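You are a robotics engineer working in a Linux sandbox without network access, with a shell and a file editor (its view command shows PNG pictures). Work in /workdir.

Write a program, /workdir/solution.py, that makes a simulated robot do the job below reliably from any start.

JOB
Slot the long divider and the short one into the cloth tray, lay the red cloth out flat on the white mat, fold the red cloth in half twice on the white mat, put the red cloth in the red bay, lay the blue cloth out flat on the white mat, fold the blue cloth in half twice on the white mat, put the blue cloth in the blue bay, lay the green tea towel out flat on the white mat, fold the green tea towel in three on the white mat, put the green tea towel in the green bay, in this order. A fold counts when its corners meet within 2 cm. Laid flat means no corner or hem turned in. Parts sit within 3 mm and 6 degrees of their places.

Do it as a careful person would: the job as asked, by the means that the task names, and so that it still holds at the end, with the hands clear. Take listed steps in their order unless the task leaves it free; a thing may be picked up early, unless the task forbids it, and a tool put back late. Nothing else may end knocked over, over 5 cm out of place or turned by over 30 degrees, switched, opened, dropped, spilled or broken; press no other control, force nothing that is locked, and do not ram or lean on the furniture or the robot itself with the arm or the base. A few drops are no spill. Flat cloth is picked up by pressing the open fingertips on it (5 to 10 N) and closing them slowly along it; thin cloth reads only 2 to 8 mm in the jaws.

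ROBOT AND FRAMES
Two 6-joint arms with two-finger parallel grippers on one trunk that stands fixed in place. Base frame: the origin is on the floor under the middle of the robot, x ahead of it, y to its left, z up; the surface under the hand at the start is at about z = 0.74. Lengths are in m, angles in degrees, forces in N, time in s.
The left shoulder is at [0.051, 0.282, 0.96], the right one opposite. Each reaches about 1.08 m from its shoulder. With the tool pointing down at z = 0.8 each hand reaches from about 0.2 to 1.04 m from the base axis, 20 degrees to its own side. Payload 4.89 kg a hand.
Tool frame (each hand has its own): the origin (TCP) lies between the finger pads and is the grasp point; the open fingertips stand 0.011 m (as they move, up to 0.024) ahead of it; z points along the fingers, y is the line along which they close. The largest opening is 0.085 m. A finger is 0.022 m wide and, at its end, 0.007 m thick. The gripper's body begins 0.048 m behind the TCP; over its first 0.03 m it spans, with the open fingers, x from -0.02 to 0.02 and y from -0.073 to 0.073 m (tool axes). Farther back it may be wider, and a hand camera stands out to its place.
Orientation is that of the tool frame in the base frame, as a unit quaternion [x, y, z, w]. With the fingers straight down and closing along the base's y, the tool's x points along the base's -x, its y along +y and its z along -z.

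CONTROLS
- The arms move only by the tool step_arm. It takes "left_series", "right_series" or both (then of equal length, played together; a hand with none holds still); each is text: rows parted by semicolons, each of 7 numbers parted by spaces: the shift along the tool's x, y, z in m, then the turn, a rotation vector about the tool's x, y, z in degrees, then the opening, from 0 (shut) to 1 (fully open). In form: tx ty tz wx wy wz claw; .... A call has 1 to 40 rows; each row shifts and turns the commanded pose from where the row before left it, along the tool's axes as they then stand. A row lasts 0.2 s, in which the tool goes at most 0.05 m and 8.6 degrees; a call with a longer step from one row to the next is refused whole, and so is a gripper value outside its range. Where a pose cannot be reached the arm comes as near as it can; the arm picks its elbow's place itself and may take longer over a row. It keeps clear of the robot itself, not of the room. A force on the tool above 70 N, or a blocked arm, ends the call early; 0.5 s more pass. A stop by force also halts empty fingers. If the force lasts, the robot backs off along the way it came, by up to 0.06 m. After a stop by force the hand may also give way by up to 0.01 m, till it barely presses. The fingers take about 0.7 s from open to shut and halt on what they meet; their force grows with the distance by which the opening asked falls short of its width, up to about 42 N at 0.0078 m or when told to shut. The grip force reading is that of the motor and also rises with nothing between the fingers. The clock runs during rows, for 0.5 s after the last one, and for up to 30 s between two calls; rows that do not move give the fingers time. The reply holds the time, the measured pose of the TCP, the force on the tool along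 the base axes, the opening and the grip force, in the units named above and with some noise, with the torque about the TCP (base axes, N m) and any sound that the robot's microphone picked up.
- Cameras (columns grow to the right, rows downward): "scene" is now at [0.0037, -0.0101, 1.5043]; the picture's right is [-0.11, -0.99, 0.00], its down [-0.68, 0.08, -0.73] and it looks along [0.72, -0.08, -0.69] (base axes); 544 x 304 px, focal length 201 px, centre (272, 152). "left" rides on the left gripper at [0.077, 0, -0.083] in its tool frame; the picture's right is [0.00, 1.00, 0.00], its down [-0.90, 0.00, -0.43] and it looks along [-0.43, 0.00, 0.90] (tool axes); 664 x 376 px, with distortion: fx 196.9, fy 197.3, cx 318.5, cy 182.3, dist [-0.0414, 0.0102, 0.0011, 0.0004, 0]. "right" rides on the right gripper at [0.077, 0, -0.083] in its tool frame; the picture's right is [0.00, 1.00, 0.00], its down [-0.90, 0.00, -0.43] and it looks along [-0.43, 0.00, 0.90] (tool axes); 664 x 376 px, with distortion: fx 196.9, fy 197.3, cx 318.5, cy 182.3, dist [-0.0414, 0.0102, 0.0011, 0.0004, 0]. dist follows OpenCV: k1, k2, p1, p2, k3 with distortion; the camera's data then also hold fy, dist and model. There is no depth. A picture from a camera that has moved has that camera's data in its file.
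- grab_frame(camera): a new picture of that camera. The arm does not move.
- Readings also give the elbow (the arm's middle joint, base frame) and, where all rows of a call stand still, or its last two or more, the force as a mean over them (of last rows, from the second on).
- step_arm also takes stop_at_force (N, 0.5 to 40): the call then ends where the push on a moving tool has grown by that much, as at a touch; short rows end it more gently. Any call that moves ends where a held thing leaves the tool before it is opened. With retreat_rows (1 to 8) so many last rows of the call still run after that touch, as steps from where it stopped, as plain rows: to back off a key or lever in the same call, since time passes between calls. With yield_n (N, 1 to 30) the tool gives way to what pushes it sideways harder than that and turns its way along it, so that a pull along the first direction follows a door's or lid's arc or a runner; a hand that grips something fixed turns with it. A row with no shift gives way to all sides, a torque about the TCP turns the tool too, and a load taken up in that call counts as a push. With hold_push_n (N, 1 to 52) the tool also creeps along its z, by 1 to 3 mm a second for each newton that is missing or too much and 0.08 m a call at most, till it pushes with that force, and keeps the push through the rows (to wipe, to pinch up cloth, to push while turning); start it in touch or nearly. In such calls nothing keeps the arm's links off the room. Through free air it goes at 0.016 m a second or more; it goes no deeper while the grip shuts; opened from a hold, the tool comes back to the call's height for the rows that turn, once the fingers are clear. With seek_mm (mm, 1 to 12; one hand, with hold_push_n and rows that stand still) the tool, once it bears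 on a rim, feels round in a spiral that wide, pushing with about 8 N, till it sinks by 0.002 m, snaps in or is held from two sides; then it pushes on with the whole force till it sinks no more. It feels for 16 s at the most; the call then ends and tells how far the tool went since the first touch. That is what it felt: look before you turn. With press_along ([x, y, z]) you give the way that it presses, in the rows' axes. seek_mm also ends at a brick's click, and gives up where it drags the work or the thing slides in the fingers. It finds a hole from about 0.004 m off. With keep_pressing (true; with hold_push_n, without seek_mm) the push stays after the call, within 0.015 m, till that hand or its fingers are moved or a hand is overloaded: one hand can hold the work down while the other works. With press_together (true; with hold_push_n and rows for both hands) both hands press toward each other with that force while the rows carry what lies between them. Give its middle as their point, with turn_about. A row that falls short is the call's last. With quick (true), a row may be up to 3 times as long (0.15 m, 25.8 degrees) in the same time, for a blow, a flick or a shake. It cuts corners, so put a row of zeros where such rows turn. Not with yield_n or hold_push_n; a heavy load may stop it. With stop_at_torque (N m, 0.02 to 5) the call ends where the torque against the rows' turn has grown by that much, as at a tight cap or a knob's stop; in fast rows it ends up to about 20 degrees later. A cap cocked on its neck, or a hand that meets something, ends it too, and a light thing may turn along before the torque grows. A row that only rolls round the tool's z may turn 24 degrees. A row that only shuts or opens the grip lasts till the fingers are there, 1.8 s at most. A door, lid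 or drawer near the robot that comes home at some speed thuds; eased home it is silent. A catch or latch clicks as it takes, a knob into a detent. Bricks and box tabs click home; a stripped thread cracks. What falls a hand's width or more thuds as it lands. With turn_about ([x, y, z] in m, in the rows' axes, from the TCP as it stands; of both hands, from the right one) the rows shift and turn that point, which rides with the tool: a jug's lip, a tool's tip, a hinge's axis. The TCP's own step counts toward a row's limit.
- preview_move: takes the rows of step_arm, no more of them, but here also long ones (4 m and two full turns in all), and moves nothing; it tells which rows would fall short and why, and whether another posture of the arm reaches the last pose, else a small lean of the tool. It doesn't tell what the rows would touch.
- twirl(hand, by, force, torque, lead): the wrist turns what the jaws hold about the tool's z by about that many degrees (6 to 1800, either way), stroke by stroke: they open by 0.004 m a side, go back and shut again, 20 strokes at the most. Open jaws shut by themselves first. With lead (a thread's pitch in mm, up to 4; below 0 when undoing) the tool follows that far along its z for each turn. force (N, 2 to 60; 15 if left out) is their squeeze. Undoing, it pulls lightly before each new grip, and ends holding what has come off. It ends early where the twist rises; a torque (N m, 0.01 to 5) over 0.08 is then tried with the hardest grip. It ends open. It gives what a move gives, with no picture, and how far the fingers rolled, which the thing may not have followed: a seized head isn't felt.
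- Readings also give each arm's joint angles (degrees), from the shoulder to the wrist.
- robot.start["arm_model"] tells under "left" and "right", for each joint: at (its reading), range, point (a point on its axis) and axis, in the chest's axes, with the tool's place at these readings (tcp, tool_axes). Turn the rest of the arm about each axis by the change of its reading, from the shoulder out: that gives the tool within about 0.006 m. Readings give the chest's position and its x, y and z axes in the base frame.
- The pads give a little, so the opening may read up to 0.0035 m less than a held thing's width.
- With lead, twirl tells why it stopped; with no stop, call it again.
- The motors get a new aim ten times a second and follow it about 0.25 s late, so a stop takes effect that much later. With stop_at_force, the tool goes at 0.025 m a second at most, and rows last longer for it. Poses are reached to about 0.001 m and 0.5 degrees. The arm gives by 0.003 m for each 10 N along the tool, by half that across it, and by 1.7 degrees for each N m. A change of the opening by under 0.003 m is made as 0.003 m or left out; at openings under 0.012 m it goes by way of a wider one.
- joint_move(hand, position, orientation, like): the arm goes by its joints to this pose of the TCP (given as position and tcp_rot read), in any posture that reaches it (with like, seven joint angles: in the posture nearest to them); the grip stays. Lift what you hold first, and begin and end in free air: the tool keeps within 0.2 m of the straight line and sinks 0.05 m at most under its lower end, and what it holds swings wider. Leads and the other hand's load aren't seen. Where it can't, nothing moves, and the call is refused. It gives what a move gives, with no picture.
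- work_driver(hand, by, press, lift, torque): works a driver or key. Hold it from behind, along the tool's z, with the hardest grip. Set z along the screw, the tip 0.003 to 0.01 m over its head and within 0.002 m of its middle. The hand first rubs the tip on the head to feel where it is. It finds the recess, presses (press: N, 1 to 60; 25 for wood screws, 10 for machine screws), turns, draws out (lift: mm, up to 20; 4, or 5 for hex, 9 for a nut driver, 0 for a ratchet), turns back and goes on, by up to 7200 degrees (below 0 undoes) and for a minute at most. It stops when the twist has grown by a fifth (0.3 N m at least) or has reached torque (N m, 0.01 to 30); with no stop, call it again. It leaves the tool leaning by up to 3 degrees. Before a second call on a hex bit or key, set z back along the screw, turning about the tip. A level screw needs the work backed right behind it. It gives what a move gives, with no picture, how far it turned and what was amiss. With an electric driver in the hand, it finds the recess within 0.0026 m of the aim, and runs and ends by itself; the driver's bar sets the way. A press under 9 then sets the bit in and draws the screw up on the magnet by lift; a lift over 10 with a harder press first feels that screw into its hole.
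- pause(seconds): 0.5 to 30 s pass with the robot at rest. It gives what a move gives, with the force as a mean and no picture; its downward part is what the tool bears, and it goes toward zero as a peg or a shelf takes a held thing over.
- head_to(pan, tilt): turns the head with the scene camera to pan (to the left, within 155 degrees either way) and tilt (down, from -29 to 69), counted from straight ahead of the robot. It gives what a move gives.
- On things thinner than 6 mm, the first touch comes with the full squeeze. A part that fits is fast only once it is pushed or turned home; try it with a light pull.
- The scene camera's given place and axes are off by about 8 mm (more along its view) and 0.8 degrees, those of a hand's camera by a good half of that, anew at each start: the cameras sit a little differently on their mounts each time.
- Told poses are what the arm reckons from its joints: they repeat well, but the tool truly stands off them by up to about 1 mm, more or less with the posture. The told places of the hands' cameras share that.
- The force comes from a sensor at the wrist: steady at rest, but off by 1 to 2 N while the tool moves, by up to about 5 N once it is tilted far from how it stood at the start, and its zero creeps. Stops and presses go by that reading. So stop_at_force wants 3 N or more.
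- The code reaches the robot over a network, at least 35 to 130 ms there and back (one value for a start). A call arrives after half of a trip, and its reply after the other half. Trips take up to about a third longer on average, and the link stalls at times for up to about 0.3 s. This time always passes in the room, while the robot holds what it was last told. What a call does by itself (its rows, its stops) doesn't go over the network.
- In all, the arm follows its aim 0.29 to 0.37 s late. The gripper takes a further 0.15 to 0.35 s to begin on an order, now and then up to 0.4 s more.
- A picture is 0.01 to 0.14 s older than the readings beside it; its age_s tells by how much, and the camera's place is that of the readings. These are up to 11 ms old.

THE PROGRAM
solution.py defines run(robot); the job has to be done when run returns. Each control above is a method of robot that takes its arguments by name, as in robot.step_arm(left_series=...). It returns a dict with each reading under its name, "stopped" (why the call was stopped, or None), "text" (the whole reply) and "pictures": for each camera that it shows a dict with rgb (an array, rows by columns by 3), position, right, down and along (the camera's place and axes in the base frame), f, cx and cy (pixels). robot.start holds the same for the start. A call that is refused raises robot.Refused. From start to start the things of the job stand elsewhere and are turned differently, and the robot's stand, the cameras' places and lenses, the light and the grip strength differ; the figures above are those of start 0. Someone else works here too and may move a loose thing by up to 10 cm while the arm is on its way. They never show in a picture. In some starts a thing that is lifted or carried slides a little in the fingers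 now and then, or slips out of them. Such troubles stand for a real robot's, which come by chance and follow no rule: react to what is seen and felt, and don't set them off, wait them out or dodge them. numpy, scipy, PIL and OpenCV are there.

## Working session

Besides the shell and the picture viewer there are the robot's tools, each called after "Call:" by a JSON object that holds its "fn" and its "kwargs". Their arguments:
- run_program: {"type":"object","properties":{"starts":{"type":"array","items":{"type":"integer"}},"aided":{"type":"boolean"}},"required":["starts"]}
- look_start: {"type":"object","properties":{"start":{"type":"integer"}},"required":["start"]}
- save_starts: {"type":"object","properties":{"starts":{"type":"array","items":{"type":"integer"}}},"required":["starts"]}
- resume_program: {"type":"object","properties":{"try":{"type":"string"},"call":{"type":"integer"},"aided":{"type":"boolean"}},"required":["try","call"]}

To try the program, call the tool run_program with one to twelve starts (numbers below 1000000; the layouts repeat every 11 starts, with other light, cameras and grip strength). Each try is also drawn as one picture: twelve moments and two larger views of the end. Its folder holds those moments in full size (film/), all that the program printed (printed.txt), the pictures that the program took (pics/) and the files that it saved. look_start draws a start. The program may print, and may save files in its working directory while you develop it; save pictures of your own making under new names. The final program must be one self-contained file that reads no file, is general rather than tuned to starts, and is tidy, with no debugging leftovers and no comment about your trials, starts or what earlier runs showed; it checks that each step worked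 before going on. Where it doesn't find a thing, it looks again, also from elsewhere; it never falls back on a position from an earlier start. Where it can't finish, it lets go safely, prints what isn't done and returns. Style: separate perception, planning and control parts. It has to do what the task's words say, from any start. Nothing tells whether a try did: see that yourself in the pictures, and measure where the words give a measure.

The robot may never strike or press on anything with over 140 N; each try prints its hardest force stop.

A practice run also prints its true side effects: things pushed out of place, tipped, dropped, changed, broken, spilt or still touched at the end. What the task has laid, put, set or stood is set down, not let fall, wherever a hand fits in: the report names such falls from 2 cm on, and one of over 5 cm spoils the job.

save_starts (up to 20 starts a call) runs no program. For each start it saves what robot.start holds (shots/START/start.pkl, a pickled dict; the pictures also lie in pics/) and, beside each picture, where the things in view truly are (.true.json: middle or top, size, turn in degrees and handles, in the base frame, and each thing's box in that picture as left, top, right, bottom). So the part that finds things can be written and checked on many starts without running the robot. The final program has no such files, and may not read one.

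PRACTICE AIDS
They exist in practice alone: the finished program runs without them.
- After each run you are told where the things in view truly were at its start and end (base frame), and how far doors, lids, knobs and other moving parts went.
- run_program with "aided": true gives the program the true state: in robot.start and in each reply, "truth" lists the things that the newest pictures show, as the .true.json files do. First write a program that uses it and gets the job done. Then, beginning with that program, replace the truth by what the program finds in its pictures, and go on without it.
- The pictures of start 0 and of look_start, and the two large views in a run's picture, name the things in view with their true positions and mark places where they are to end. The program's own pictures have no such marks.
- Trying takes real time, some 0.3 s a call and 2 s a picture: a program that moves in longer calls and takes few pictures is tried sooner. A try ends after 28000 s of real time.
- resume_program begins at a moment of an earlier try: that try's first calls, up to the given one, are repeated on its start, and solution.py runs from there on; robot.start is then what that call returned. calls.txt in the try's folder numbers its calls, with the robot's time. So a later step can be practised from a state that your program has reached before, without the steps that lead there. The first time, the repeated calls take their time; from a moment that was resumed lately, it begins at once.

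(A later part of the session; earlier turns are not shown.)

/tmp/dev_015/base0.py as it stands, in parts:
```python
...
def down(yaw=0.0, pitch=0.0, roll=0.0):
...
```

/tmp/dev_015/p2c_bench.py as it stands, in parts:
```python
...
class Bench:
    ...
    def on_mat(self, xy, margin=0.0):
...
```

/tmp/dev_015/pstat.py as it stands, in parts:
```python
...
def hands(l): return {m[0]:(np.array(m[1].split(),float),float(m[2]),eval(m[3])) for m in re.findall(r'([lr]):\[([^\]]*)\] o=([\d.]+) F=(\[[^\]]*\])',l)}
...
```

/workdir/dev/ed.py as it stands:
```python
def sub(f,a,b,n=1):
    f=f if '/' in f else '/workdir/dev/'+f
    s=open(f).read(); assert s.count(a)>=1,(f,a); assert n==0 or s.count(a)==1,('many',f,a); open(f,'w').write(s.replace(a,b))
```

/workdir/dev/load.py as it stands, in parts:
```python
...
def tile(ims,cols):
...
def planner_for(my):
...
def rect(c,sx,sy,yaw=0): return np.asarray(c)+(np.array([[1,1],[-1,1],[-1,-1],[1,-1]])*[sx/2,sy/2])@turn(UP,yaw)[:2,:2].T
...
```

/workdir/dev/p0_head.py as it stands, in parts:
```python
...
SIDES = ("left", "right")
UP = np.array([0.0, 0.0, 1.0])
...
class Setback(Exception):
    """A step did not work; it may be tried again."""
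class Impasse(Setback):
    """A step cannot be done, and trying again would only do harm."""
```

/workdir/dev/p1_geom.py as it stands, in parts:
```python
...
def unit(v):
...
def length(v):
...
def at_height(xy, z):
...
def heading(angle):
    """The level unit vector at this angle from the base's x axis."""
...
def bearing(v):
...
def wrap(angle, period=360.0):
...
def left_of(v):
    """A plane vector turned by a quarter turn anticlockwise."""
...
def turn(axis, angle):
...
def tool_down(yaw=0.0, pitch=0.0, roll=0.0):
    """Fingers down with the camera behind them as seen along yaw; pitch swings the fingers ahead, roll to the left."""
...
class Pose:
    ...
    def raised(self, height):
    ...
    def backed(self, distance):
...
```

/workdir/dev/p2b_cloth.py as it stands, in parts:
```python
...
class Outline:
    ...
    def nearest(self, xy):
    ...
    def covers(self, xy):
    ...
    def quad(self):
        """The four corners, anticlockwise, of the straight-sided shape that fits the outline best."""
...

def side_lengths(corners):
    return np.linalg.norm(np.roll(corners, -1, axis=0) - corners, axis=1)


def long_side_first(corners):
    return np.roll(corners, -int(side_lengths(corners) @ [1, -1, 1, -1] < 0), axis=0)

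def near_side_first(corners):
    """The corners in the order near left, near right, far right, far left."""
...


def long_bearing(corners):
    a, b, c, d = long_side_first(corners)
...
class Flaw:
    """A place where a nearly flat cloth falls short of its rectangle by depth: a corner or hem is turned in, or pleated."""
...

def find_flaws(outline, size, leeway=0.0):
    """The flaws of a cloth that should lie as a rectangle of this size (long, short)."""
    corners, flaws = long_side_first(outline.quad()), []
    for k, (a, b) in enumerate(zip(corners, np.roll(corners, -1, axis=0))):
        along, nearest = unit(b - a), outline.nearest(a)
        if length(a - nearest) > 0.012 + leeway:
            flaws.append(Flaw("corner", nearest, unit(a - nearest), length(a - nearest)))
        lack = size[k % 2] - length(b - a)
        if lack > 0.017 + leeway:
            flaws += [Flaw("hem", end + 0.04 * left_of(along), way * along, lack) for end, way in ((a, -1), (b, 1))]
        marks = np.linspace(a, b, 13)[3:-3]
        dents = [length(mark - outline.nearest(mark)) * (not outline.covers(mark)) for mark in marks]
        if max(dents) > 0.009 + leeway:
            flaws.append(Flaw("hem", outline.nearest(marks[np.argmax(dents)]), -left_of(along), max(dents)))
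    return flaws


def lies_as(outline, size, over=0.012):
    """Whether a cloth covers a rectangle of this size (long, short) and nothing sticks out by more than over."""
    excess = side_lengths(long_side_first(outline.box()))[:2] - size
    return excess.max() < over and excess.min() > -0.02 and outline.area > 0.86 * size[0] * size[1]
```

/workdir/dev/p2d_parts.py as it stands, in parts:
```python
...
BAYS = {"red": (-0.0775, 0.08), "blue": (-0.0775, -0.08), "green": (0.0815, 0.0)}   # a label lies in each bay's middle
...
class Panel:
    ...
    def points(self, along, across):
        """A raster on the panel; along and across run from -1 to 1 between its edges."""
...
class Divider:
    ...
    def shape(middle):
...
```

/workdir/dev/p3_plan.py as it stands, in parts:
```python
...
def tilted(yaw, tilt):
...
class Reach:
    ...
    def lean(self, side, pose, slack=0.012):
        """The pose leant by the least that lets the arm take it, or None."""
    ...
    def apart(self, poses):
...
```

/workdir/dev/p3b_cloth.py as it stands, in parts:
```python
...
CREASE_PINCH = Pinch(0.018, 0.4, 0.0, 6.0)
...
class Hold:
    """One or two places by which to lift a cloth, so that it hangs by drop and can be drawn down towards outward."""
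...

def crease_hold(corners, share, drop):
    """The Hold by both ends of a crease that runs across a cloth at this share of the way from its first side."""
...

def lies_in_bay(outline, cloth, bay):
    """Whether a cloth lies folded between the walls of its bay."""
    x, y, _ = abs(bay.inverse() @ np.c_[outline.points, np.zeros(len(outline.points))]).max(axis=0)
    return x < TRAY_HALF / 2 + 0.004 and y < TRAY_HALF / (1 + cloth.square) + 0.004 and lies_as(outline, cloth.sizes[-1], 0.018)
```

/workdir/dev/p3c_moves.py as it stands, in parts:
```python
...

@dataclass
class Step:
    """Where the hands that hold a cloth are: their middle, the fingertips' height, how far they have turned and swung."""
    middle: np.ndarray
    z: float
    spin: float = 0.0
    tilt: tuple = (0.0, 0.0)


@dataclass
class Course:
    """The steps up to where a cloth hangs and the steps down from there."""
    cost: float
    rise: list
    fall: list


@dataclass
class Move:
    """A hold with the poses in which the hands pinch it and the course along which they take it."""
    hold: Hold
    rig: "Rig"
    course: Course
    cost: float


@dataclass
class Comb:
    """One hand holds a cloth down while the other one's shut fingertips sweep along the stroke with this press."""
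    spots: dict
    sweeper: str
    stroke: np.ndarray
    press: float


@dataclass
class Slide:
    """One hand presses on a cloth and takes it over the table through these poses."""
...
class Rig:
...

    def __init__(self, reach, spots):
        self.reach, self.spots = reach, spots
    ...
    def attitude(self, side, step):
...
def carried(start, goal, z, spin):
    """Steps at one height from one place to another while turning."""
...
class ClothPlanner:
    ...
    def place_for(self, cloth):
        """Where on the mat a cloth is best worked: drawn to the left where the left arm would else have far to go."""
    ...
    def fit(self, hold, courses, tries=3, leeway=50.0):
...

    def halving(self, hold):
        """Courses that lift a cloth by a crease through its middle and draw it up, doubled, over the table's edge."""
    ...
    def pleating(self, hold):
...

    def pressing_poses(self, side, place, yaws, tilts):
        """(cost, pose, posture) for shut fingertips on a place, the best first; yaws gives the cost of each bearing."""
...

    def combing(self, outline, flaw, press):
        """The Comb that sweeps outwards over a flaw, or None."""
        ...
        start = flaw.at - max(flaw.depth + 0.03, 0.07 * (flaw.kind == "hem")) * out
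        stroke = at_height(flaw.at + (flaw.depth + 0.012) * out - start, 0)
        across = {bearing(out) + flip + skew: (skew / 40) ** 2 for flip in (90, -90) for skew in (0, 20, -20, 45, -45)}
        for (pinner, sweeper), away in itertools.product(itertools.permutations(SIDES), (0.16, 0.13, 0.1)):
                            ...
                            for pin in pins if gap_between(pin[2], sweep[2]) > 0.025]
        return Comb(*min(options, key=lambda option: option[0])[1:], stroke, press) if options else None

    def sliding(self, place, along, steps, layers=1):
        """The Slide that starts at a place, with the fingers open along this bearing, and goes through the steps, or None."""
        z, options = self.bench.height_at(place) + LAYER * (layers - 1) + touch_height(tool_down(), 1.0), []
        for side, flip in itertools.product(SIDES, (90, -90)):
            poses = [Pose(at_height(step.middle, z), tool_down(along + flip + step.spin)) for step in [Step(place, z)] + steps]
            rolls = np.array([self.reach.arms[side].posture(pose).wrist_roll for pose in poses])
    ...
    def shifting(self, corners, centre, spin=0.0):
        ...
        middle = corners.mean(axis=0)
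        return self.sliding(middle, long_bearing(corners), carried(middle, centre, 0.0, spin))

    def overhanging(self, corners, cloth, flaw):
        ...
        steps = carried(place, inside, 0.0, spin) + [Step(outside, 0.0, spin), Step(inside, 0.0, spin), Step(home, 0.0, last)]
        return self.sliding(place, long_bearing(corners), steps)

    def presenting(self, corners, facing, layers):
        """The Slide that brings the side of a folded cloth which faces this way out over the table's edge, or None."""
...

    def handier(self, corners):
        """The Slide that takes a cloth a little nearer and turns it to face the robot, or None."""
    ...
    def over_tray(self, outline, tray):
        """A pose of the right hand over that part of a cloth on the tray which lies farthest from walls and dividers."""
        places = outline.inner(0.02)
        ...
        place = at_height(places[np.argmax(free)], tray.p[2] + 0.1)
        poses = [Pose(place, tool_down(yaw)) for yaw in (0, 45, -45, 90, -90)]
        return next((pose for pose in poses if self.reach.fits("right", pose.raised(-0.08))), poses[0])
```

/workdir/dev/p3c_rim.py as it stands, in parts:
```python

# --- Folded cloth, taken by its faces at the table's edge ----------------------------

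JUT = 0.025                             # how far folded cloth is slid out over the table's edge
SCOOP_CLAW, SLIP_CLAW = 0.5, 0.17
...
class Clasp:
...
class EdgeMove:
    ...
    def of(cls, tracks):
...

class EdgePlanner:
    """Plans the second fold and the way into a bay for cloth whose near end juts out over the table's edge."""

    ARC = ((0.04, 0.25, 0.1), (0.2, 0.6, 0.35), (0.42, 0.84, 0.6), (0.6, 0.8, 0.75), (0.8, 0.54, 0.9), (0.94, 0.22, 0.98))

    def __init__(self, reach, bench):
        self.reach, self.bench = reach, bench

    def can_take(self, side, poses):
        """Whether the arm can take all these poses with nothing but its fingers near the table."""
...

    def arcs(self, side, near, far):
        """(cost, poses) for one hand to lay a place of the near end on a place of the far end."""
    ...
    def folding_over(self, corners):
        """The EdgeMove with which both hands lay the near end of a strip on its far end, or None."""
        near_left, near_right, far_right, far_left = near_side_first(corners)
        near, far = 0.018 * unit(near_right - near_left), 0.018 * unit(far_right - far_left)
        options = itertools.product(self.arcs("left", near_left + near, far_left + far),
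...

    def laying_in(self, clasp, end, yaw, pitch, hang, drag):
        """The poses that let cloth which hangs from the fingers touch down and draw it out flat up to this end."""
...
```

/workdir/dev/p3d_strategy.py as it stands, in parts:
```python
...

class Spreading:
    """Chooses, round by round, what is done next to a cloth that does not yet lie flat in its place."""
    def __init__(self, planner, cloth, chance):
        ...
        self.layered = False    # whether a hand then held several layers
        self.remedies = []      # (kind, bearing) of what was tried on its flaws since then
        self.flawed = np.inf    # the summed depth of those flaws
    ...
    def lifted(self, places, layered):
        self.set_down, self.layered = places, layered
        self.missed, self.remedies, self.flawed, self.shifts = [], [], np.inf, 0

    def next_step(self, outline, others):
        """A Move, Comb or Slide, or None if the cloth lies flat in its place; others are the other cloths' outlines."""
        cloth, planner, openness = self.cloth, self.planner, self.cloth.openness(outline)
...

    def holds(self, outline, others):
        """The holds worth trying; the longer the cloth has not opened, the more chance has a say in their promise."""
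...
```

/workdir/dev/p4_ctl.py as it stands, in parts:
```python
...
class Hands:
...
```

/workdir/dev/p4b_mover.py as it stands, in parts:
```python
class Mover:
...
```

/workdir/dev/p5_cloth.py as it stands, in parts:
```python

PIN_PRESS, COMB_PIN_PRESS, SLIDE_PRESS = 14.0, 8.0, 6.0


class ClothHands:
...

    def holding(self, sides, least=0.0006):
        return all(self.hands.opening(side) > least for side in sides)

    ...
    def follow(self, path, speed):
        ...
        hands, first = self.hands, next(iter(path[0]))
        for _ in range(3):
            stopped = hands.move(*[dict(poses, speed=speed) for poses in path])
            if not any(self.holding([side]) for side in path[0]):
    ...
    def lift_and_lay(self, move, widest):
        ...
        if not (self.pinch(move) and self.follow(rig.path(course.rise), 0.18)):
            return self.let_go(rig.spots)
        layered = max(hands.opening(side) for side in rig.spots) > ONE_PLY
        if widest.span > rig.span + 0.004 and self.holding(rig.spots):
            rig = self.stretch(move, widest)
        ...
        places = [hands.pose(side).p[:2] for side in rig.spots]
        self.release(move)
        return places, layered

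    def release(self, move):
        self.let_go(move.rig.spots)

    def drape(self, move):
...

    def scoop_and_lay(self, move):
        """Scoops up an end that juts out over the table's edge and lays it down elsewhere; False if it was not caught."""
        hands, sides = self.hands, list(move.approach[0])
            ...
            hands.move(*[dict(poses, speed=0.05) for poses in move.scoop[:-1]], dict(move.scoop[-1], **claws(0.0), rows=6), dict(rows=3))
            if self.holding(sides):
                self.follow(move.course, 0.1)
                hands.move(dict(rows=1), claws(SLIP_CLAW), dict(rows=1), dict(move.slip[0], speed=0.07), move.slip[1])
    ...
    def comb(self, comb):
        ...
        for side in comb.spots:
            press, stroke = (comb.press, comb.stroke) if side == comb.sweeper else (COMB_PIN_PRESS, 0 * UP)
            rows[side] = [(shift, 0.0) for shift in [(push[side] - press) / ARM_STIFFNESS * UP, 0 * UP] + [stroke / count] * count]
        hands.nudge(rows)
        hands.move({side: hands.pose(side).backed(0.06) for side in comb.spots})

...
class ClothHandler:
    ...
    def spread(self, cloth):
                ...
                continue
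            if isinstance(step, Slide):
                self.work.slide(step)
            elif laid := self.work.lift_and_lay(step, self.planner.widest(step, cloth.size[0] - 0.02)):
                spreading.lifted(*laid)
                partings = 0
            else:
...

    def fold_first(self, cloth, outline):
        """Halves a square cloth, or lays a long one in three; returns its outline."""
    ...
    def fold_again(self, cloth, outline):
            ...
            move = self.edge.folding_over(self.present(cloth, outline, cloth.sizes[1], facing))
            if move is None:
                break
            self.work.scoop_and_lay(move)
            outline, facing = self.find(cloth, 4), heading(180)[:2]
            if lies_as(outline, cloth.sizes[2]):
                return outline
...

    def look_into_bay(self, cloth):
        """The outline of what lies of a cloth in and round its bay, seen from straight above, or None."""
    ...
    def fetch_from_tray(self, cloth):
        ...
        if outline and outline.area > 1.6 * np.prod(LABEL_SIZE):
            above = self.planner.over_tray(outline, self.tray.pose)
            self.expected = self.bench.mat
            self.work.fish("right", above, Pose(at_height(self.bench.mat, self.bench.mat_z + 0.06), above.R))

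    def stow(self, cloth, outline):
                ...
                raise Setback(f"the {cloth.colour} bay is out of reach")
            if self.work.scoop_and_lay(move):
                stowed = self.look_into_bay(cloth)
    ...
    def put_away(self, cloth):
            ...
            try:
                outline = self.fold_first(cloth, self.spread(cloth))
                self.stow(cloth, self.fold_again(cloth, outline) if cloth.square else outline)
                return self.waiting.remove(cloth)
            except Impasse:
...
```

```bash
cd /workdir; cat > /tmp/e1.py <<'E'
exec(open('/workdir/dev/ed.py').read())
import re
def cut(f,a,b,new):
    s=open('/workdir/dev/'+f).read(); i=s.index(a); j=s.index(b,i) if b else len(s); open('/workdir/dev/'+f,'w').write(s[:i]+new+s[j:])
# perception
cut('p2b_cloth.py','def near_side_first','def long_bearing','''def facing_first(corners, direction):
    """The corners, anticlockwise, beginning with the side that faces this way."""
    sides = unit(np.roll(corners, -1, axis=0) - corners)
    return np.roll(corners, -int(np.argmax(sides @ left_of(direction))), axis=0)


def near_side_first(corners):
    """The corners in the order near left, near right, far right, far left."""
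    return facing_first(corners, heading(180))


def undrooped(corners, depths):
    """The corners, near side first, of a cloth whose left and right sides are this long, as if its near end did not droop."""
    corners = near_side_first(corners)
    far = corners[[3, 2]]
    return np.vstack([far + unit(corners[:2] - far) * depths[:, None], corners[2:]])


''')
cut('p2b_cloth.py','def find_flaws',None,'''def find_flaws(outline, size, leeway=0.0):
    """The flaws of a cloth that should lie as a rectangle of this size (long, short)."""
    box, full, flaws = long_side_first(outline.box()), np.tile(size, 2), []
    along = unit(np.roll(box, -1, axis=0) - box)
    tips = outline.points[np.argmax(outline.points @ (np.roll(along, 1, axis=0) - along).T, axis=0)]
    sides = along * full[:, None]
    misses = box.mean(axis=0) + (np.roll(sides, 1, axis=0) - sides) / 2 - tips
    short = full - side_lengths(tips) > 0.02 + leeway
    for k, (tip, miss) in enumerate(zip(tips, misses)):
        if any(short[side] and length(miss) > 0.7 * length(misses[other]) for side, other in ((k - 1, k - 1), (k, k - 3))):
            flaws.append(Flaw("corner", tip, unit(miss), length(miss)))
        marks = np.linspace(tip, tips[k - 3], 13)[2:-2]
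        dents = [length(mark - outline.nearest(mark)) * (not outline.covers(mark)) for mark in marks]
        if max(dents) > 0.009 + leeway:
            flaws.append(Flaw("hem", outline.nearest(marks[np.argmax(dents)]), -left_of(along[k]), max(dents)))
    return flaws


def lies_as(outline, size, over):
    """Whether a cloth covers a rectangle of this size (long, short) and nothing sticks out by more than over."""
    excess = side_lengths(long_side_first(outline.box()))[:2] - size
    return excess.max() < over and excess.min() > -0.02 and outline.area > 0.86 * size[0] * size[1]
''')
sub('p2b_cloth.py','''< 25)



def side''','''< 25)


def side''')
# holds
cut('p3b_cloth.py','@dataclass\nclass Cloth','@dataclass\nclass Pinch','''@dataclass
class Shape:
    """How a cloth lies: its size (long, short), its layers, and by how much a fair one may stand over that size."""
    size: tuple
    layers: int
    over: float

    def fits(self, outline, leeway=0.0):
        return lies_as(outline, self.size, self.over + leeway)


@dataclass
class Cloth:
    """A cloth with its shapes: flat, and after each fold."""
    name: str
    colour: str
    shapes: tuple

    @property
    def size(self):
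        return self.shapes[0].size

    @property
    def square(self):
        return self.size[0] == self.size[1]

    def openness(self, outline):
        return outline.area / (self.size[0] * self.size[1])


HALVED_TWICE = (Shape((0.245, 0.245), 1, 0.02), Shape((0.245, 0.1225), 2, 0.008), Shape((0.1225, 0.1225), 4, 0.011))
IN_THREE = (Shape((0.345, 0.245), 1, 0.02), Shape((0.245, 0.115), 3, 0.011))
CLOTHS = (Cloth("red cloth", "red", HALVED_TWICE), Cloth("blue cloth", "blue", HALVED_TWICE),
          Cloth("green tea towel", "green", IN_THREE))


''')
cut('p3b_cloth.py','def crease_hold','def lies_in_bay','''def crease_hold(corners, share):
    """The Hold by both ends of a crease that runs across a cloth at this share of the way from its first side."""
    a0, a1, b1, b0 = corners
    ends = a0 + share * (b0 - a0), a1 + share * (b1 - a1)
    along = unit(ends[1] - ends[0])
    return Hold("crease", (ends[0] + CREASE_PINCH.inset * along, ends[1] - CREASE_PINCH.inset * along), left_of(along),
                length(sum(ends) - a0 - a1) / 2 - 0.014, CREASE_PINCH)


''')
sub('p3b_cloth.py','lies_as(outline, cloth.sizes[-1], 0.018)','cloth.shapes[-1].fits(outline, 0.005)')
# moves
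cut('p3c_moves.py','    def halving','    def pressing_poses','''    def pleating(self, corners):
        """The Move that lifts a crease a third of the way along a cloth and lays it on the hem far from the tray, or None."""
        corners = facing_first(corners, heading(-90))
        hold, hem = crease_hold(corners, 1 / 3), corners[2] - corners[3]
        way, spin = (corners[2] + corners[3]) / 2 - hold.middle, wrap(bearing(hem) - bearing(hold.ridge), 180)
        ahead, courses = unit(way), []
        for roll in (50, 35):
            steps = [Step(hold.middle + (way - 0.011 * ahead) * run + 0.024 * ahead * np.sin(np.radians(roll * share)),
                          self.bench.mat_z + hold.drop * height, spin * run, -ahead * roll * share)
                     for run, height, share in ((0.04, 0.2, 0), (0.2, 0.6, 0), (0.42, 0.86, 0.2), (0.6, 0.82, 0.4),
                                                (0.8, 0.54, 0.7), (0.94, 0.26, 0.9), (1.0, 0.08, 1))]
            courses.append(Course((50 - roll) / 15, steps[:-1], steps[-1:]))
        return self.fit(hold, courses, tries=12)

''')
cut('p3c_moves.py','    def presenting','    def handier','''    def presenting(self, corners, layers, jut):
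        """The Slide that brings the first side of a cloth out over the table's edge by jut, or None."""
        middle, outward = corners.mean(axis=0), (corners[0] + corners[1] - corners[2] - corners[3]) / 4
        square = unit(outward) + unit(-left_of(corners[1] - corners[0])) * (length(corners[1] - corners[0]) > 0.2) * 3
        goal = np.array([self.bench.edge_x - jut + length(outward), middle[1]])
        least, slides = wrap(self.bench.yaw + 180 - bearing(square)), []
        if layers == 2 and abs(least) > 45:
            goal[1] += np.clip(-0.05 - middle[1], -0.04, 0.055)
        for spin in [least] + [least - 360 * np.sign(least)] * int(abs(least) > 135):
            turned = np.array([max(goal[0] + 0.035, middle[0] - 0.03), middle[1]])
            steps = carried(middle, turned, 0.0, spin - np.clip(spin, -25, 25)) if abs(spin) > 25 else []
            slides.append(self.sliding(middle, corners, steps + [Step(goal, 0.0, spin)], layers))
        return next(filter(None, slides), None)

''')
sub('p3c_moves.py','''    def sliding(self, place, along, steps, layers=1):
        """The Slide that starts at a place, with the fingers open along this bearing, and goes through the steps, or None."""
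''','''    def sliding(self, place, corners, steps, layers=1):
        """The Slide that starts at a place, with the fingers open along the cloth, and goes through the steps, or None."""
        along, square = long_bearing(corners), np.ptp(side_lengths(corners)) < 0.05
''')
sub('p3c_moves.py','itertools.product(SIDES, (90, -90)):\n            poses = [Pose(at_height(step','itertools.product(SIDES, (90, -90) + (0, 180) * int(square)):\n            poses = [Pose(at_height(step')
sub('p3c_moves.py','self.sliding(middle, long_bearing(corners), carried','self.sliding(middle, corners, carried')
sub('p3c_moves.py','self.sliding(place, long_bearing(corners), steps)','self.sliding(place, corners, steps)')
sub('p3c_moves.py','''        stroke = at_height(flaw.at + (flaw.depth + 0.012) * out - start, 0)
''','''        stroke = at_height(np.maximum(flaw.at + (flaw.depth + 0.012) * out, [0, self.bench.mat[1] - 0.18]) - start, 0)
''')
sub('p3c_moves.py','''farthest from walls and dividers."""''','''farthest from walls and dividers, or None."""''')
sub('p3c_moves.py','''        poses = [Pose(place, tool_down(yaw)) for yaw in (0, 45, -45, 90, -90)]
        return next((pose for pose in poses if self.reach.fits("right", pose.raised(-0.08))), poses[0])''','''        poses = [Pose(place, tilted(yaw, tilt)) for tilt in ((0, 0), (0, -12), (12, -12), (12, -24)) for yaw in (0, 45, -45, 90, -90)]
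        return next((pose for pose in poses if all(self.reach.fits("right", pose.raised(up)) for up in (0.0, -0.08))), None)''')
# rim
sub('p3c_rim.py','# --- Folded cloth, taken by its faces at the table\'s edge ----------------------------','# --- Cloth taken by its faces at the table\'s edge -----------------------------------')
sub('p3c_rim.py','# how far folded cloth is slid out','# how far cloth is slid out')
cut('p3c_rim.py','class EdgePlanner','    def __init__','''class EdgePlanner:
    """Plans folds, turns and the way into a bay for cloth whose near end juts out over the table's edge."""

    # Ways of a hand: how far ahead and how high as shares of its whole run, and the share of its whole swing.
    ARC = ((0.04, 0.115, 0.1), (0.2, 0.276, 0.35), (0.42, 0.386, 0.6), (0.6, 0.368, 0.75), (0.8, 0.248, 0.9), (0.94, 0.1, 0.98))
    LOOP = ((0.07, 0.2, 0.25), (0.07, 0.55, 0.5), (-0.05, 0.85, 0.6), (-0.2, 0.85, 0.65), (-0.2, 0.53, 0.65), (0.05, 0.52, 0.7),
            (0.35, 0.48, 0.8), (0.6, 0.27, 0.9), (0.85, 0.06, 1.0))

''')
cut('p3c_rim.py','    def arcs','    def laying_in','''    def carrying(self, side, near, far, way, least):
        """(cost, poses) for one hand to scoop up a place of the near end and lay it on another, pitched by least or more."""
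        yaw, ahead, z = bearing(far - near), unit(far - near), self.bench.mat_z
        for splay in range(-45, 46, 15):
            clasp = Clasp(side, splay, 90 if side == "right" else -90)

            def steepest(place, up, most):
                for pitch in np.arange(most, min(most, least) - 1, -5):
                    R = clasp.attitude(yaw, pitch)
                    low = 0.007 + 0.011 * abs(R[2, 0]) + 0.014 * abs(R[2, 1]) * (pitch > 90)
                    pose = clasp.pose(at_height(place, z + max(up, low)), yaw, pitch)
                    if self.can_take(side, [pose]):
                        return pitch, pose
                return None

            if scoop := self.scooping(clasp, near, yaw):
                low, start, poses = scoop
                run = far - near - (start - near) * 2
                if (landed := steepest(start + run, 0.0, 125)) and (off := steepest(far + 0.019 * ahead, 0.0, landed[0])):
                    swing = max(landed[0], 105) - low
                    course = [steepest(start + share * run, 0.008 + up * length(run), low + swung * swing) for share, up, swung in way]
                    away = self.reach.lean(side, off[1].raised(0.06))
                    if all(course) and away:
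                        yield (((low - 10) / 20) ** 2 + ((125 - landed[0]) / 25) ** 2 + (splay / 45) ** 2,
                               poses + [pose for _, pose in course + [landed, off]] + [away])

    def taking_over(self, corners, middle, along, way, least):
        """The EdgeMove with which both hands lay the near hem round this middle and along this direction, or None."""
        near, half = (corners[0] + corners[1]) / 2, (corners[1] - corners[0]) / 2
        span = length(half) - 0.018
        options = itertools.product(*(self.carrying(side, near + way_ * span * unit(half), middle + way_ * span * unit(along), way, least)
                                      for side, way_ in zip(SIDES, (-1, 1))))
        for (_, left), (_, right) in sorted(options, key=lambda both: both[0][0] + both[1][0]):
            if all(self.reach.apart(dict(zip(SIDES, both))) > 0.022 for both in zip(left, right)):
                return EdgeMove.of({"left": left, "right": right})
        return None

    def folding_over(self, corners):
        """The EdgeMove that lays the near end of a cloth on its far end, or None."""
        middle = (corners[2] + corners[3]) / 2 - 0.004 * unit(corners[2] - corners[1])
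        return self.taking_over(corners, middle, corners[2] - corners[3], self.ARC, 85)

    def turning_over(self, corners, centre, depth):
        """The EdgeMove that lifts a cloth by its near hem and draws it, upside down, up over the table's edge; or None."""
        ahead = heading(self.bench.yaw)[:2]
        return self.taking_over(corners, centre + (depth / 2 - 0.008) * ahead, -left_of(ahead), self.LOOP, 55)

''')
sub('p3c_rim.py','near_left, near_right, far_right, far_left = near_side_first(corners)\n        middle, run','near_left, near_right, far_right, far_left = corners\n        middle, run')
E
cat dev/ed.py; python3 /tmp/e1.py; grep -n "side_facing\|sizes\|lies_as" dev/p*.py dev/devlib.py | cut -c1-140; sed -n 1,60p dev/p2c_bench.py
```

```text
def sub(f,a,b,n=1):
    f=f if '/' in f else '/workdir/dev/'+f
    s=open(f).read(); assert s.count(a)>=1,(f,a); assert n==0 or s.count(a)==1,('many',f,a); open(f,'w').write(s.replace(a,b))
dev/p2b_cloth.py:186:def lies_as(outline, size, over):
dev/p3b_cloth.py:17:        return lies_as(outline, self.size, self.over + leeway)
dev/p5_cloth.py:250:            if lies_as(outline, cloth.sizes[1]):
dev/p5_cloth.py:252:            if not lies_as(outline, cloth.size) or find_flaws(outline, cloth.size, 0.005):
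dev/p5_cloth.py:261:            edge, outward = side_facing(corners, facing)
dev/p5_cloth.py:270:            if not lies_as(outline, size):
dev/p5_cloth.py:278:            move = self.edge.folding_over(self.present(cloth, outline, cloth.sizes[1], facing))
dev/p5_cloth.py:283:            if lies_as(outline, cloth.sizes[2]):
dev/p5_cloth.py:285:            if not lies_as(outline, cloth.sizes[1]):
dev/p5_cloth.py:308:            corners = self.present(cloth, outline, cloth.sizes[-1], facing[:2])
dev/p5_cloth.py:321:            if not lies_as(outline, cloth.sizes[-1]):
dev/devlib.py:97:    if o: picture(W,o,'bay'); log('  BAY',cloth.colour,lies_in_bay(o,cloth,b),'at',mm(o.centre-b.p[:2]),'box',mm(side_lengt

# --- Bench ---------------------------------------------------------------------------

TABLE_Z, MAT_THICKNESS, MAT_SIZE = 0.74, 0.002, (0.29, 0.38)
WALL_FROM_MAT = 0.56        # the side wall stands this far to the right of the mat's middle


@dataclass
class Bench:
    """Where the fixed things of the job lie."""
    mat: np.ndarray
    yaw: float
    mat_size: np.ndarray
    mat_z: float
    edge_x: float

    def local(self, xy):
        """Places as ahead of and to the left of the mat's middle."""
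        return (np.asarray(xy, float)[..., :2] - self.mat) @ turn(UP, self.yaw)[:2, :2]

    def on_mat(self, xy, margin=0.0):
        return (abs(self.local(xy)) < self.mat_size / 2 + margin).all(axis=-1)

    def height_at(self, xy):
        return self.mat_z - (0.0 if self.on_mat(xy, 0.02) else MAT_THICKNESS)

    def corners(self):
        """The mat's corners, anticlockwise."""
        return self.mat + (self.mat_size / 2 * [[1, 1], [-1, 1], [-1, -1], [1, -1]]) @ turn(UP, self.yaw)[:2, :2].T


def whiteness(picture):
    """From 0 to 1, how far a pixel is the mat's white rather than the table's buff or anything dark."""
    r, _, b = np.moveaxis(cv2.GaussianBlur(picture.rgb, (0, 0), 1.5), -1, 0)
    bright, coolness = np.clip((np.minimum(r, b) - 110) / 40, 0, 1), b / (r + 1)
    buff = np.percentile(coolness[bright > 0.5], 20)
    return np.clip((coolness / buff - 1.03) / 0.06, 0, 1) * bright


def find_mat(pictures):
    """The bench as far as pictures from high above tell it, or None if they show no mat."""
    grid, best = Grid((0.75, 0.0), 0.9, 0.005), (0.0, None, None)
    points = grid.points(TABLE_Z)
    weights = [(p.sample(unhidden(p), points) > 0.99) / np.linalg.norm(points - p.pose.p, axis=2) ** 4 for p in pictures]
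    seen = (sum(weights) > 0).astype(np.float32)
    white = (sum(w * p.sample(whiteness(p), points) for w, p in zip(weights, pictures)) / (sum(weights) + 1e-9))
    cells = Grid((0.0025, 0.0025), 0.3025, grid.cell).points(0.0)

    def mean_over(shape):
        kernel = (shape / shape.sum()).astype(np.float32)
        return cv2.filter2D(white.astype(np.float32), -1, kernel) / np.maximum(cv2.filter2D(seen, -1, kernel), 0.6)

    for yaw in np.arange(-20, 21, 2.0):
        shape = Bench(np.zeros(2), yaw, np.array(MAT_SIZE), TABLE_Z, 0.0)
        inner = shape.on_mat(cells)
        score = mean_over(inner) - 0.8 * mean_over(shape.on_mat(cells, 0.03) & ~inner)
        if score.max() > best[0]:
            best = (score.max(), grid.to_world(cv2.minMaxLoc(score)[3]), yaw)
    score, mat, yaw = best
    return Bench(mat, yaw, np.array(MAT_SIZE), TABLE_Z + MAT_THICKNESS, mat[0] - 0.168) if score > 0.4 else None
```

```bash
cd /workdir; cat > /tmp/e2.py <<'E'
exec(open('/workdir/dev/ed.py').read())
def cut(f,a,b,new):
    s=open('/workdir/dev/'+f).read(); i=s.index(a); j=s.index(b,i) if b else len(s); open('/workdir/dev/'+f,'w').write(s[:i]+new+s[j:])
sub('p3c_moves.py','''        middle, outward = corners.mean(axis=0), (corners[0] + corners[1] - corners[2] - corners[3]) / 4
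        square = unit(outward) + unit(-left_of(corners[1] - corners[0])) * (length(corners[1] - corners[0]) > 0.2) * 3
        goal = np.array([self.bench.edge_x - jut + length(outward), middle[1]])
        least, slides = wrap(self.bench.yaw + 180 - bearing(square)), []
''','''        middle, half = corners.mean(axis=0), (corners[1] - corners[0]) / 2
        outward = corners[0] + half - middle
        least = wrap(self.bench.yaw + 180 - bearing(outward * length(outward) - left_of(half) * length(half)))
        goal, slides = np.array([self.bench.edge_x - jut + length(outward), middle[1]]), []
''')
sub('p3c_rim.py','''near + way_ * span * unit(half), middle + way_ * span * unit(along), way, least)
                                      for side, way_ in zip(SIDES, (-1, 1))))''','''near + aside * unit(half), middle + aside * unit(along), way, least)
                                      for side, aside in zip(SIDES, (-span, span))))''')
# strategy
sub('p3d_strategy.py','''class Spreading:''','''@dataclass
class Turnover:
    """A cloth is taken by the faces of the hem that looks this way, and is laid out upside down."""
    facing: np.ndarray


class Spreading:''')
sub('p3d_strategy.py','self.remedies = []      # (kind, bearing) of what was tried on its flaws since then','self.remedies = 0       # how many remedies were tried on its flaws since they last grew less')
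sub('p3d_strategy.py','self.shifts = [], [], np.inf, 0','self.shifts = [], 0, np.inf, 0')
cut('p3d_strategy.py','        """A Move, Comb or Slide','    def holds','''        """A Move, Turnover, Comb or Slide, or None if the cloth lies flat on the mat; others are the other cloths' outlines."""
        cloth, planner, openness = self.cloth, self.planner, self.cloth.openness(outline)
        self.stale = 0 if openness > max(self.history[-3:], default=0.0) + 0.03 else self.stale + 1
        self.history.append(openness)
        corners = outline.quad()
        askew, centre = planner.askew(corners, cloth), planner.place_for(cloth)
        if openness < NEARLY_FLAT or (abs(askew) > 30 and not cloth.square):
            return self.lift(outline, others)
        leeway = np.interp(sum(past > FLAT - 0.03 for past in self.history), [8, 24], [0, 0.008])
        flaws = find_flaws(outline, cloth.size, leeway)
        if flaws or openness < FLAT - 4 * leeway:
            return self.remedy(outline, flaws) or self.lift(outline, others)
        if planner.bench.on_mat(outline.points, 0.002 + 0.003 * self.shifts).all():
            return None
        self.shifts += 1
        return self.shifts < 4 and planner.shifting(corners, centre, askew) or self.lift(outline, others)

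    def remedy(self, outline, flaws):
        """The next way to undo the deepest flaw that pinches no new crease into the cloth, or None."""
        flawed = sum(flaw.depth for flaw in flaws)
        if flawed < self.flawed - 0.012:
            self.remedies, self.flawed = 0, flawed
        for remedy in self.order()[self.remedies:] if flaws else ():
            self.remedies += 1
            if step := remedy(outline, sorted(flaws, key=lambda flaw: -flaw.depth)):
                return step
        return None

    def order(self):
        return self.turnover, self.overhang, self.comb, self.turnover

    def turnover(self, outline, flaws):
        """The Turnover by the soundest hem that lets the deepest flaw trail over the table's edge, or None."""
        corners, options = outline.quad(), []
        for side, end in zip(corners, np.roll(corners, -1, axis=0)):
            facing = -left_of(unit(end - side))
            spin = abs(wrap(bearing(facing) - 180))
            leads = [unit(flaw.at - outline.centre) @ facing for flaw in flaws]
            held = sum(flaw.depth for flaw, lead in zip(flaws, leads) if lead > 0.3)
            if leads[0] < -0.3 and held < 0.03 and (self.cloth.square or spin < 35):
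                options.append((held / 0.015 + spin / 180, Turnover(facing)))
        return min(options, key=lambda option: option[0])[1] if options else None

    def overhang(self, outline, flaws):
        return self.planner.overhanging(outline.quad(), self.cloth, flaws[0])

    def comb(self, outline, flaws):
        return self.planner.combing(outline, flaws[0])

''')
sub('p3c_moves.py','def combing(self, outline, flaw, press):','def combing(self, outline, flaw):')
sub('p3c_moves.py','[1:], stroke, press) if options','[1:], stroke) if options')
sub('p3c_moves.py','''sweep along the stroke with this press."""''','''sweep along the stroke, just above the table."""''')
sub('p3c_moves.py','''    stroke: np.ndarray
    press: float
''','''    stroke: np.ndarray
''')
# control
sub('p5_cloth.py','PIN_PRESS, COMB_PIN_PRESS, SLIDE_PRESS = 14.0, 8.0, 6.0\n','''PIN_PRESS, COMB_PIN_PRESS, COMB_PRESS, SLIDE_PRESS = 14.0, 8.0, -3.0, 6.0      # below 0 the fingertips stay off the table
LEAST_OPENING = {1: 0.0006, 2: 0.0021, 3: 0.00285, 4: 0.0034}                   # what so many layers read in the jaws
''')
sub('p5_cloth.py','''    def holding(self, sides, least=0.0006):
        return all(self.hands.opening(side) > least for side in sides)''','''    def holding(self, sides, layers=1):
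        return all(self.hands.opening(side) > LEAST_OPENING[layers] for side in sides)''')
sub('p5_cloth.py','''        self.release(move)
        return places, layered

    def release(self, move):
        self.let_go(move.rig.spots)
''','''        self.let_go(rig.spots)
        return places, layered
''')
sub('p5_cloth.py','''    def scoop_and_lay(self, move):
        """Scoops up an end that juts out over the table's edge and lays it down elsewhere; False if it was not caught."""''','''    def scoop_and_lay(self, move, layers):
        """Scoops up an end that juts out over the table's edge and lays it down elsewhere; False if a layer was not caught."""''')
sub('p5_cloth.py','''            if self.holding(sides):
                self.follow(move.course, 0.1)''','''            if self.holding(sides, layers):
                self.follow(move.course, 0.12)''')
sub('p5_cloth.py','(comb.press, comb.stroke)','(COMB_PRESS, comb.stroke)')
sub('p5_cloth.py','''        hands.nudge(rows)
        hands.move({side: hands.pose(side).backed(0.06) for side in comb.spots})''','''        hands.nudge(rows, stop_at_force=25)
        hands.move({side: hands.pose(side).backed(0.06) for side in comb.spots})''')
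sub('p5_cloth.py','''            if isinstance(step, Slide):
                self.work.slide(step)
            elif''','''            if isinstance(step, Slide):
                self.work.slide(step)
            elif isinstance(step, Turnover):
                self.turn_over(cloth, outline, step.facing)
            elif''')
cut('p5_cloth.py','    def fold_first','    def look_into_bay','''    def present(self, cloth, outline, layers, facing, jut=JUT):
        """Slides a cloth till the side that faces this way juts out over the table's edge; returns its corners or None."""
        corners, area = facing_first(outline.quad(), facing), outline.area
        depths = side_lengths(corners)[[3, 1]]
        for _ in range(4):
            juts = self.bench.edge_x - corners[:2, 0] - jut
            if -0.008 < juts.min() and juts.max() < 0.012:
                return corners
            slide = self.planner.presenting(corners, layers, jut)
            if slide is None:
                break
            self.work.slide(slide)
            self.expected = slide.poses[-1].p[:2]
            outline = self.find(cloth, layers)
            if abs(outline.area / area - 0.98) > 0.1:
                break
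            corners = undrooped(outline.quad(), depths)
        return None

    def turn_over(self, cloth, outline, facing):
        """Takes a cloth by the faces of one hem and lays it out anew."""
        corners = self.present(cloth, outline, 1, facing)
        if corners is not None:
            if move := self.edge.turning_over(corners, self.planner.place_for(cloth), cloth.size[1]):
                self.work.scoop_and_lay(move, 1)

    def fold_in_half(self, cloth, outline, before, after, facing):
        """Lays the end of a cloth that faces this way on its other end; returns its outline."""
        for attempt in range(3):
            corners = self.present(cloth, outline, before.layers, facing, JUT + 0.003 * attempt)
            move = corners is not None and self.edge.folding_over(corners)
            if not move:
                break
            self.work.scoop_and_lay(move, before.layers)
            self.expected = corners[2:].mean(axis=0) - [0.06, 0]
            outline, facing = self.find(cloth, after.layers), heading(180)
            if after.fits(outline):
                return outline
            if not before.fits(outline, 0.003):
                break
        raise Setback(f"a fold of the {cloth.name} went amiss")

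    def fold_in_three(self, cloth, outline):
        """Lays a long cloth in three layers with one pleat; returns its outline."""
        for _ in range(4):
            if move := self.planner.pleating(outline.quad()):
                self.work.drape(move)
            elif slide := self.planner.handier(outline.quad()):
                self.work.slide(slide)
            outline = self.find(cloth, 3)
            if cloth.shapes[1].fits(outline):
                return outline
            if not cloth.shapes[0].fits(outline) or find_flaws(outline, cloth.size, 0.005):
                break
        raise Setback(f"the fold of the {cloth.name} went amiss")

    def fold(self, cloth, outline):
        """Folds a flat cloth; a square's four corners come to lie far right. Returns its outline."""
        if not cloth.square:
            return self.fold_in_three(cloth, outline)
        flat, halved, quartered = cloth.shapes
        outline = self.fold_in_half(cloth, outline, flat, halved, heading(180))
        return self.fold_in_half(cloth, outline, halved, quartered, heading(-90))

''')
sub('p5_cloth.py','''            above = self.planner.over_tray(outline, self.tray.pose)
''','''            above = self.planner.over_tray(outline, self.tray.pose)
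            if above is None:
                raise Impasse(f"the {cloth.name} lies badly in the tray and cannot be reached")
''')
cut('p5_cloth.py','        for _ in range(3):\n            corners = self.present(cloth, outline, cloth.sizes[-1]','            if move is None:\n                raise Setback(f"the {cloth.colour} bay','''        shape = cloth.shapes[-1]
        for attempt in range(4):
            corners = self.present(cloth, outline, shape.layers, facing, JUT + 0.005 * (attempt + 1))
            if corners is None:
                break
            self.mover.rest("left")
            self.tray.look([c.colour for c in self.waiting])
            move = self.edge.into_bay(corners, aside, self.tray.bay(cloth.colour), draws)
''')
sub('p5_cloth.py','if self.work.scoop_and_lay(move):','if self.work.scoop_and_lay(move, shape.layers):')
sub('p5_cloth.py','''            outline, facing = self.find(cloth, 4), heading(180)
            if not lies_as(outline, cloth.sizes[-1]):''','''            outline, facing = self.find(cloth, shape.layers), heading(180)
            if not shape.fits(outline, 0.003):''')
sub('p5_cloth.py','''                outline = self.fold_first(cloth, self.spread(cloth))
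                self.stow(cloth, self.fold_again(cloth, outline) if cloth.square else outline)
''','''                self.stow(cloth, self.fold(cloth, self.spread(cloth)))
''')
E
python3 /tmp/e2.py; cat /tmp/t13.py; cat dev/p3a_parts.py | sed -n 1,40p
```

```text
exec(open('/workdir/dev/load.py').read())
import time
def desc(m):
    if not m: return 'NONE'
    return ' '.join(f"{s[0]}:z{np.round(m.scoop[-1][s].R[:,2],1)}→{np.round(m.course[-1][s].R[:,2],1)}" for s in m.scoop[0]).replace('  ',' ').replace('[ ','[')
for my in (-0.03,-0.08,-0.18,-0.28,-0.38):
    P=planner_for(my); E=EdgePlanner(P.reach,P.bench); C=CLOTHS[0]; c=P.place_for(C); t=time.time(); print('my',my)
    print('  f1',[(m:=P.first_fold(rect(c+d,.245,.245,a),C)) and round(m.cost,1) for d,a in (([0,0],0),([.015,-.015],8),([.015,-.015],-8))],
      'towel',[(m:=P.first_fold(rect(P.place_for(CLOTHS[2])+d,.245,.345,a),CLOTHS[2])) and (round(m.cost,1),round(m.hold.outward[1])) for d,a in (([0,0],0),([.015,-.015],8),([.015,-.015],-8))])
    s=P.presenting(rect([0.68,c[1]],.1225,.245),heading(90)[:2],2); g=s.poses[-1].p[:2]; print('  turn',s.side,g,s.spin)
    for a in (0,5,-5): print('  f2',desc(E.folding_over(rect(g,.245,.1225,a))))
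    s=P.presenting(rect(g+[.06,0],.1225,.1225),heading(0)[:2],4); g=s.poses[-1].p[:2]; print('  turn',s.side,g,s.spin)
    T=Pose(np.array([0.77,my-0.37,0.744]),np.eye(3))
    for col in ('red','blue'): print('  ',col,desc(E.into_bay(rect(g,.1225,.1225),0.025,T@Pose(at_height(BAYS[col],0),np.eye(3)),{0:0.008,-90:0.008})))
    for dy in (0.115,-0.115):
        s=P.presenting(rect([0.74,my+dy],.245,.115),heading(180)[:2],3); g=s.poses[-1].p[:2]
        print('   green',dy,desc(E.into_bay(rect(g,.245,.115),0,T@Pose(at_height(BAYS['green'],0),np.eye(3)),{90:0.065,-90:0.022})))
    print('  ',round(time.time()-t,1),'s')


# --- Dividers ------------------------------------------------------------------------

BITE = 0.012                # the middle of the pads' bite lies this far ahead of the TCP
EDGE_CLAW = 0.76            # the opening with which the fingers come down round a lying divider
CARRY_Z = TABLE_Z + 0.125   # a divider's middle is carried at this height


@dataclass
class Grip:
    """Which hand holds a divider, and where its tool stands in the divider's frame."""
    side: str
    tool: Pose

    @property
    def bite(self):
        return self.tool @ [0, 0, BITE]

    @property
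    def on_edges(self):
        return abs(self.tool.R[2, 1]) > 0.7

    def suits_slotting(self):
        return self.side == "right" and abs(self.bite[0]) < 0.05 and self.tool.R[2, 2] < -0.85 and self.bite[2] > -0.005


def face_grip(side, along, lean, flip, depth=0.013):
    """A grip on both faces just under the top edge; lean swings the wrist out towards the divider's positive end."""
    R = turn([0, 1, 0], lean) @ tool_down(flip)
    return Grip(side, Pose(np.array([along, 0, PLATE_HEIGHT / 2 - depth]) - BITE * R[:, 2], R))


class DividerPlanner:
    """Chooses the grips on a divider and the ways along which it is carried."""

    def __init__(self, reach, bench):
        self.reach, self.bench = reach, bench
        self.meeting = np.array([bench.mat[0], max(bench.mat[1], -0.2), CARRY_Z])
```

```bash
cd /workdir; cat > /tmp/t13.py <<'E'
exec(open('/workdir/dev/load.py').read())
import time
def pb(R): return f"{np.degrees(np.arctan2(-R[2,2],R[0,2])):.0f}/{np.degrees(np.arcsin(R[1,2])):.0f}"
def desc(m):
    if not m: return 'NONE'
    return ' '.join(f"{s[0]}:{pb(m.scoop[-1][s].R)}→{pb(m.course[-1][s].R)}" for s in m.scoop[0])
def pres(P,q,facing,layers,jut=JUT):
    q=facing_first(q,heading(facing)); s=P.presenting(q,layers,jut)
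    if not s: print('   NO SLIDE'); return None
    return near_side_first((q-q.mean(0))@turn(UP,s.spin)[:2,:2].T+s.poses[-1].p[:2])
def tw(q,a): return (q-q.mean(0))@turn(UP,a)[:2,:2].T+q.mean(0)
for my in (-0.03,-0.08,-0.18,-0.28,-0.38):
    P=planner_for(my); E=EdgePlanner(P.reach,P.bench); C=CLOTHS[0]; c=P.place_for(C); t=time.time(); print('my',my)
    print('  towel',[(m:=P.pleating(rect(P.place_for(CLOTHS[2])+d,.245,.345,a))) and round(m.cost,1) for d,a in (([0,0],0),([.015,-.015],0),([.01,-.01],4),([.01,-.01],-4))])
    print('  sq turns',[pres(P,rect(c,.245,.245),f,1) is not None for f in (0,90,-90)])
    q=pres(P,rect(c,.245,.245),180,1); print('  f1',[desc(E.folding_over(tw(q,a))) for a in (0,4,-4)]); t0=time.time()
    print('  over',[desc(E.turning_over(tw(q,a),c,.245)) for a in (0,4,-4)],round((time.time()-t0)/3,1))
    g=P.place_for(CLOTHS[2]); qt=pres(P,rect(g,.245,.345),180,1); print('  over towel',[desc(E.turning_over(tw(qt,a),g,.245)) for a in (0,3,-3)])
    q=pres(P,rect(q.mean(0)+[.06,0],.1225,.245),-90,2); print('  f2',[desc(E.folding_over(tw(q,a))) for a in (0,5,-5)])
    T=Pose(np.array([0.77,my-0.37,0.744]),np.eye(3))
    for a in (0,8,-8):
        q4=pres(P,rect(q.mean(0)+[.06,0],.1225,.1225,a),0,4,0.03)
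    print('  ',[desc(E.into_bay(q4,0.025,T@Pose(at_height(BAYS[col],0),np.eye(3)),{0:0.008,-90:0.008})) for col in ('red','blue')],
     desc(E.into_bay(pres(P,rect([0.74,my+0.115],.245,.115),180,3,0.03),0,T@Pose(at_height(BAYS['green'],0),np.eye(3)),{90:0.065,-90:0.022})),round(time.time()-t,1),'s')
E
python3 /tmp/t13.py
```

```text
my -0.03
  towel [0.4, 1.0, 0.4, 0.4]
  sq turns [True, True, True]
  f1 ['l:20/-15→125/-15 r:15/-0→120/0', 'l:15/-11→124/-17 r:20/4→115/-2', 'l:20/-19→116/-13 r:15/-4→125/2']
  over ['l:20/-15→110/-15 r:15/-0→105/0', 'l:20/-13→110/-16 r:20/1→105/-0', 'l:20/-16→105/-15 r:15/-2→110/1'] 0.1
  over towel ['l:15/0→105/-0 r:25/-0→110/0', 'l:15/1→110/-0 r:25/1→110/-0', 'l:20/-1→105/0 r:20/-1→110/0']
  f2 ['l:10/-15→115/-15 r:20/15→125/15', 'l:10/-10→119/-17 r:26/20→121/12', 'l:21/-35→122/-27 r:10/-5→120/2']
   ['r:10/0→60/0', 'r:10/-15→60/-15'] r:10/-0→90/-30 3.7 s
my -0.08
  towel [0.7, 0.7, 0.6, 0.8]
  sq turns [True, True, True]
  f1 ['l:15/-15→120/-15 r:25/-0→125/0', 'l:10/-11→124/-17 r:25/4→120/-2', 'l:15/-19→116/-13 r:20/-4→125/2']
  over ['l:15/-15→105/-15 r:25/-0→110/0', 'l:20/-28→114/-31 r:15/-13→105/-15', 'l:15/-17→105/-15 r:20/-2→110/1'] 0.1
  over towel ['l:10/0→105/-0 r:20/-15→110/-15', 'l:10/1→105/-0 r:20/-14→110/-15', 'l:20/-16→105/-15 r:20/-16→110/-15']
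  f2 ['l:10/-15→115/-15 r:20/15→125/15', 'l:10/-10→119/-17 r:26/20→121/12', 'l:21/-35→122/-27 r:10/-5→120/2']
   ['r:10/0→60/0', 'r:10/-15→60/-15'] r:10/0→90/-30 3.3 s
my -0.18
  towel [0.3, 0.3, 0.3, 0.4]
  sq turns [True, True, True]
  f1 ['l:10/-15→115/-15 r:20/-15→125/-15', 'l:10/-11→119/-17 r:25/-11→119/-17', 'l:16/-34→117/-28 r:20/-19→126/-13']
  over ['l:10/-30→105/-30 r:20/-15→110/-15', 'l:10/-28→109/-31 r:25/-14→110/-16', 'l:15/-32→106/-30 r:20/-17→110/-14'] 0.1
  over towel ['l:15/-30→110/-30 r:20/-30→115/-30', 'l:10/-14→105/-15 r:20/-29→109/-30', 'l:10/-16→100/-15 r:15/-31→116/-29']
  f2 ['l:10/-15→110/-15 r:25/15→125/15', 'l:10/-10→119/-17 r:20/5→120/-2', 'l:16/-35→117/-28 r:25/10→124/18']
   ['r:10/0→60/0', 'r:10/-15→60/-15'] r:10/0→90/-30 2.4 s
my -0.28
  towel [0.1, 0.4, 0.8, 0.4]
  sq turns [True, True, True]
  f1 ['l:10/-30→115/-30 r:20/-30→125/-30', 'l:10/-26→123/-32 r:24/-26→123/-32', 'l:10/-34→112/-29 r:16/-34→127/-28']
  over ['l:10/-45→110/-45 r:20/-30→115/-30', 'l:10/-43→114/-46 r:20/-29→109/-31', 'l:10/-47→107/-45 r:15/-32→116/-29'] 0.1
  over towel ['l:10/-45→110/-45 r:20/-45→120/-45', 'l:10/-44→114/-45 r:25/-44→119/-46', 'l:10/-46→106/-45 r:20/-46→121/-44']
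  f2 ['l:10/-30→115/-30 r:25/0→125/-0', 'l:10/-25→122/-33 r:20/-10→119/-17', 'l:11/-35→113/-28 r:20/-5→125/3']
   ['r:10/-15→60/-15', 'r:10/-15→60/-15'] r:10/-15→107/-29 1.9 s
my -0.38
  towel [None, None, None, None]
  sq turns [True, True, True]
  f1 ['l:10/-45→115/-45 r:20/-45→125/-45', 'l:10/-26→108/-31 r:23/-41→122/-47', 'l:10/-34→97/-30 r:26/-34→127/-28']
  over ['l:10/-45→95/-45 r:20/-45→120/-45', 'l:10/-43→93/-45 r:24/-44→119/-46', 'l:10/-47→92/-45 r:21/-47→121/-44'] 0.1
  over towel ['l:10/-45→95/-45 r:30/-45→125/-45', 'l:10/-44→94/-45 r:34/-44→124/-46', 'l:10/-46→91/-45 r:31/-46→126/-44']
  f2 ['l:10/-45→115/-45 r:30/-15→125/-15', 'l:10/-25→107/-32 r:29/-11→124/-18', 'l:11/-35→98/-29 r:26/-20→126/-12']
   ['r:20/-15→60/-15', 'r:20/-15→60/-15'] r:25/-15→107/-29 1.7 s
```

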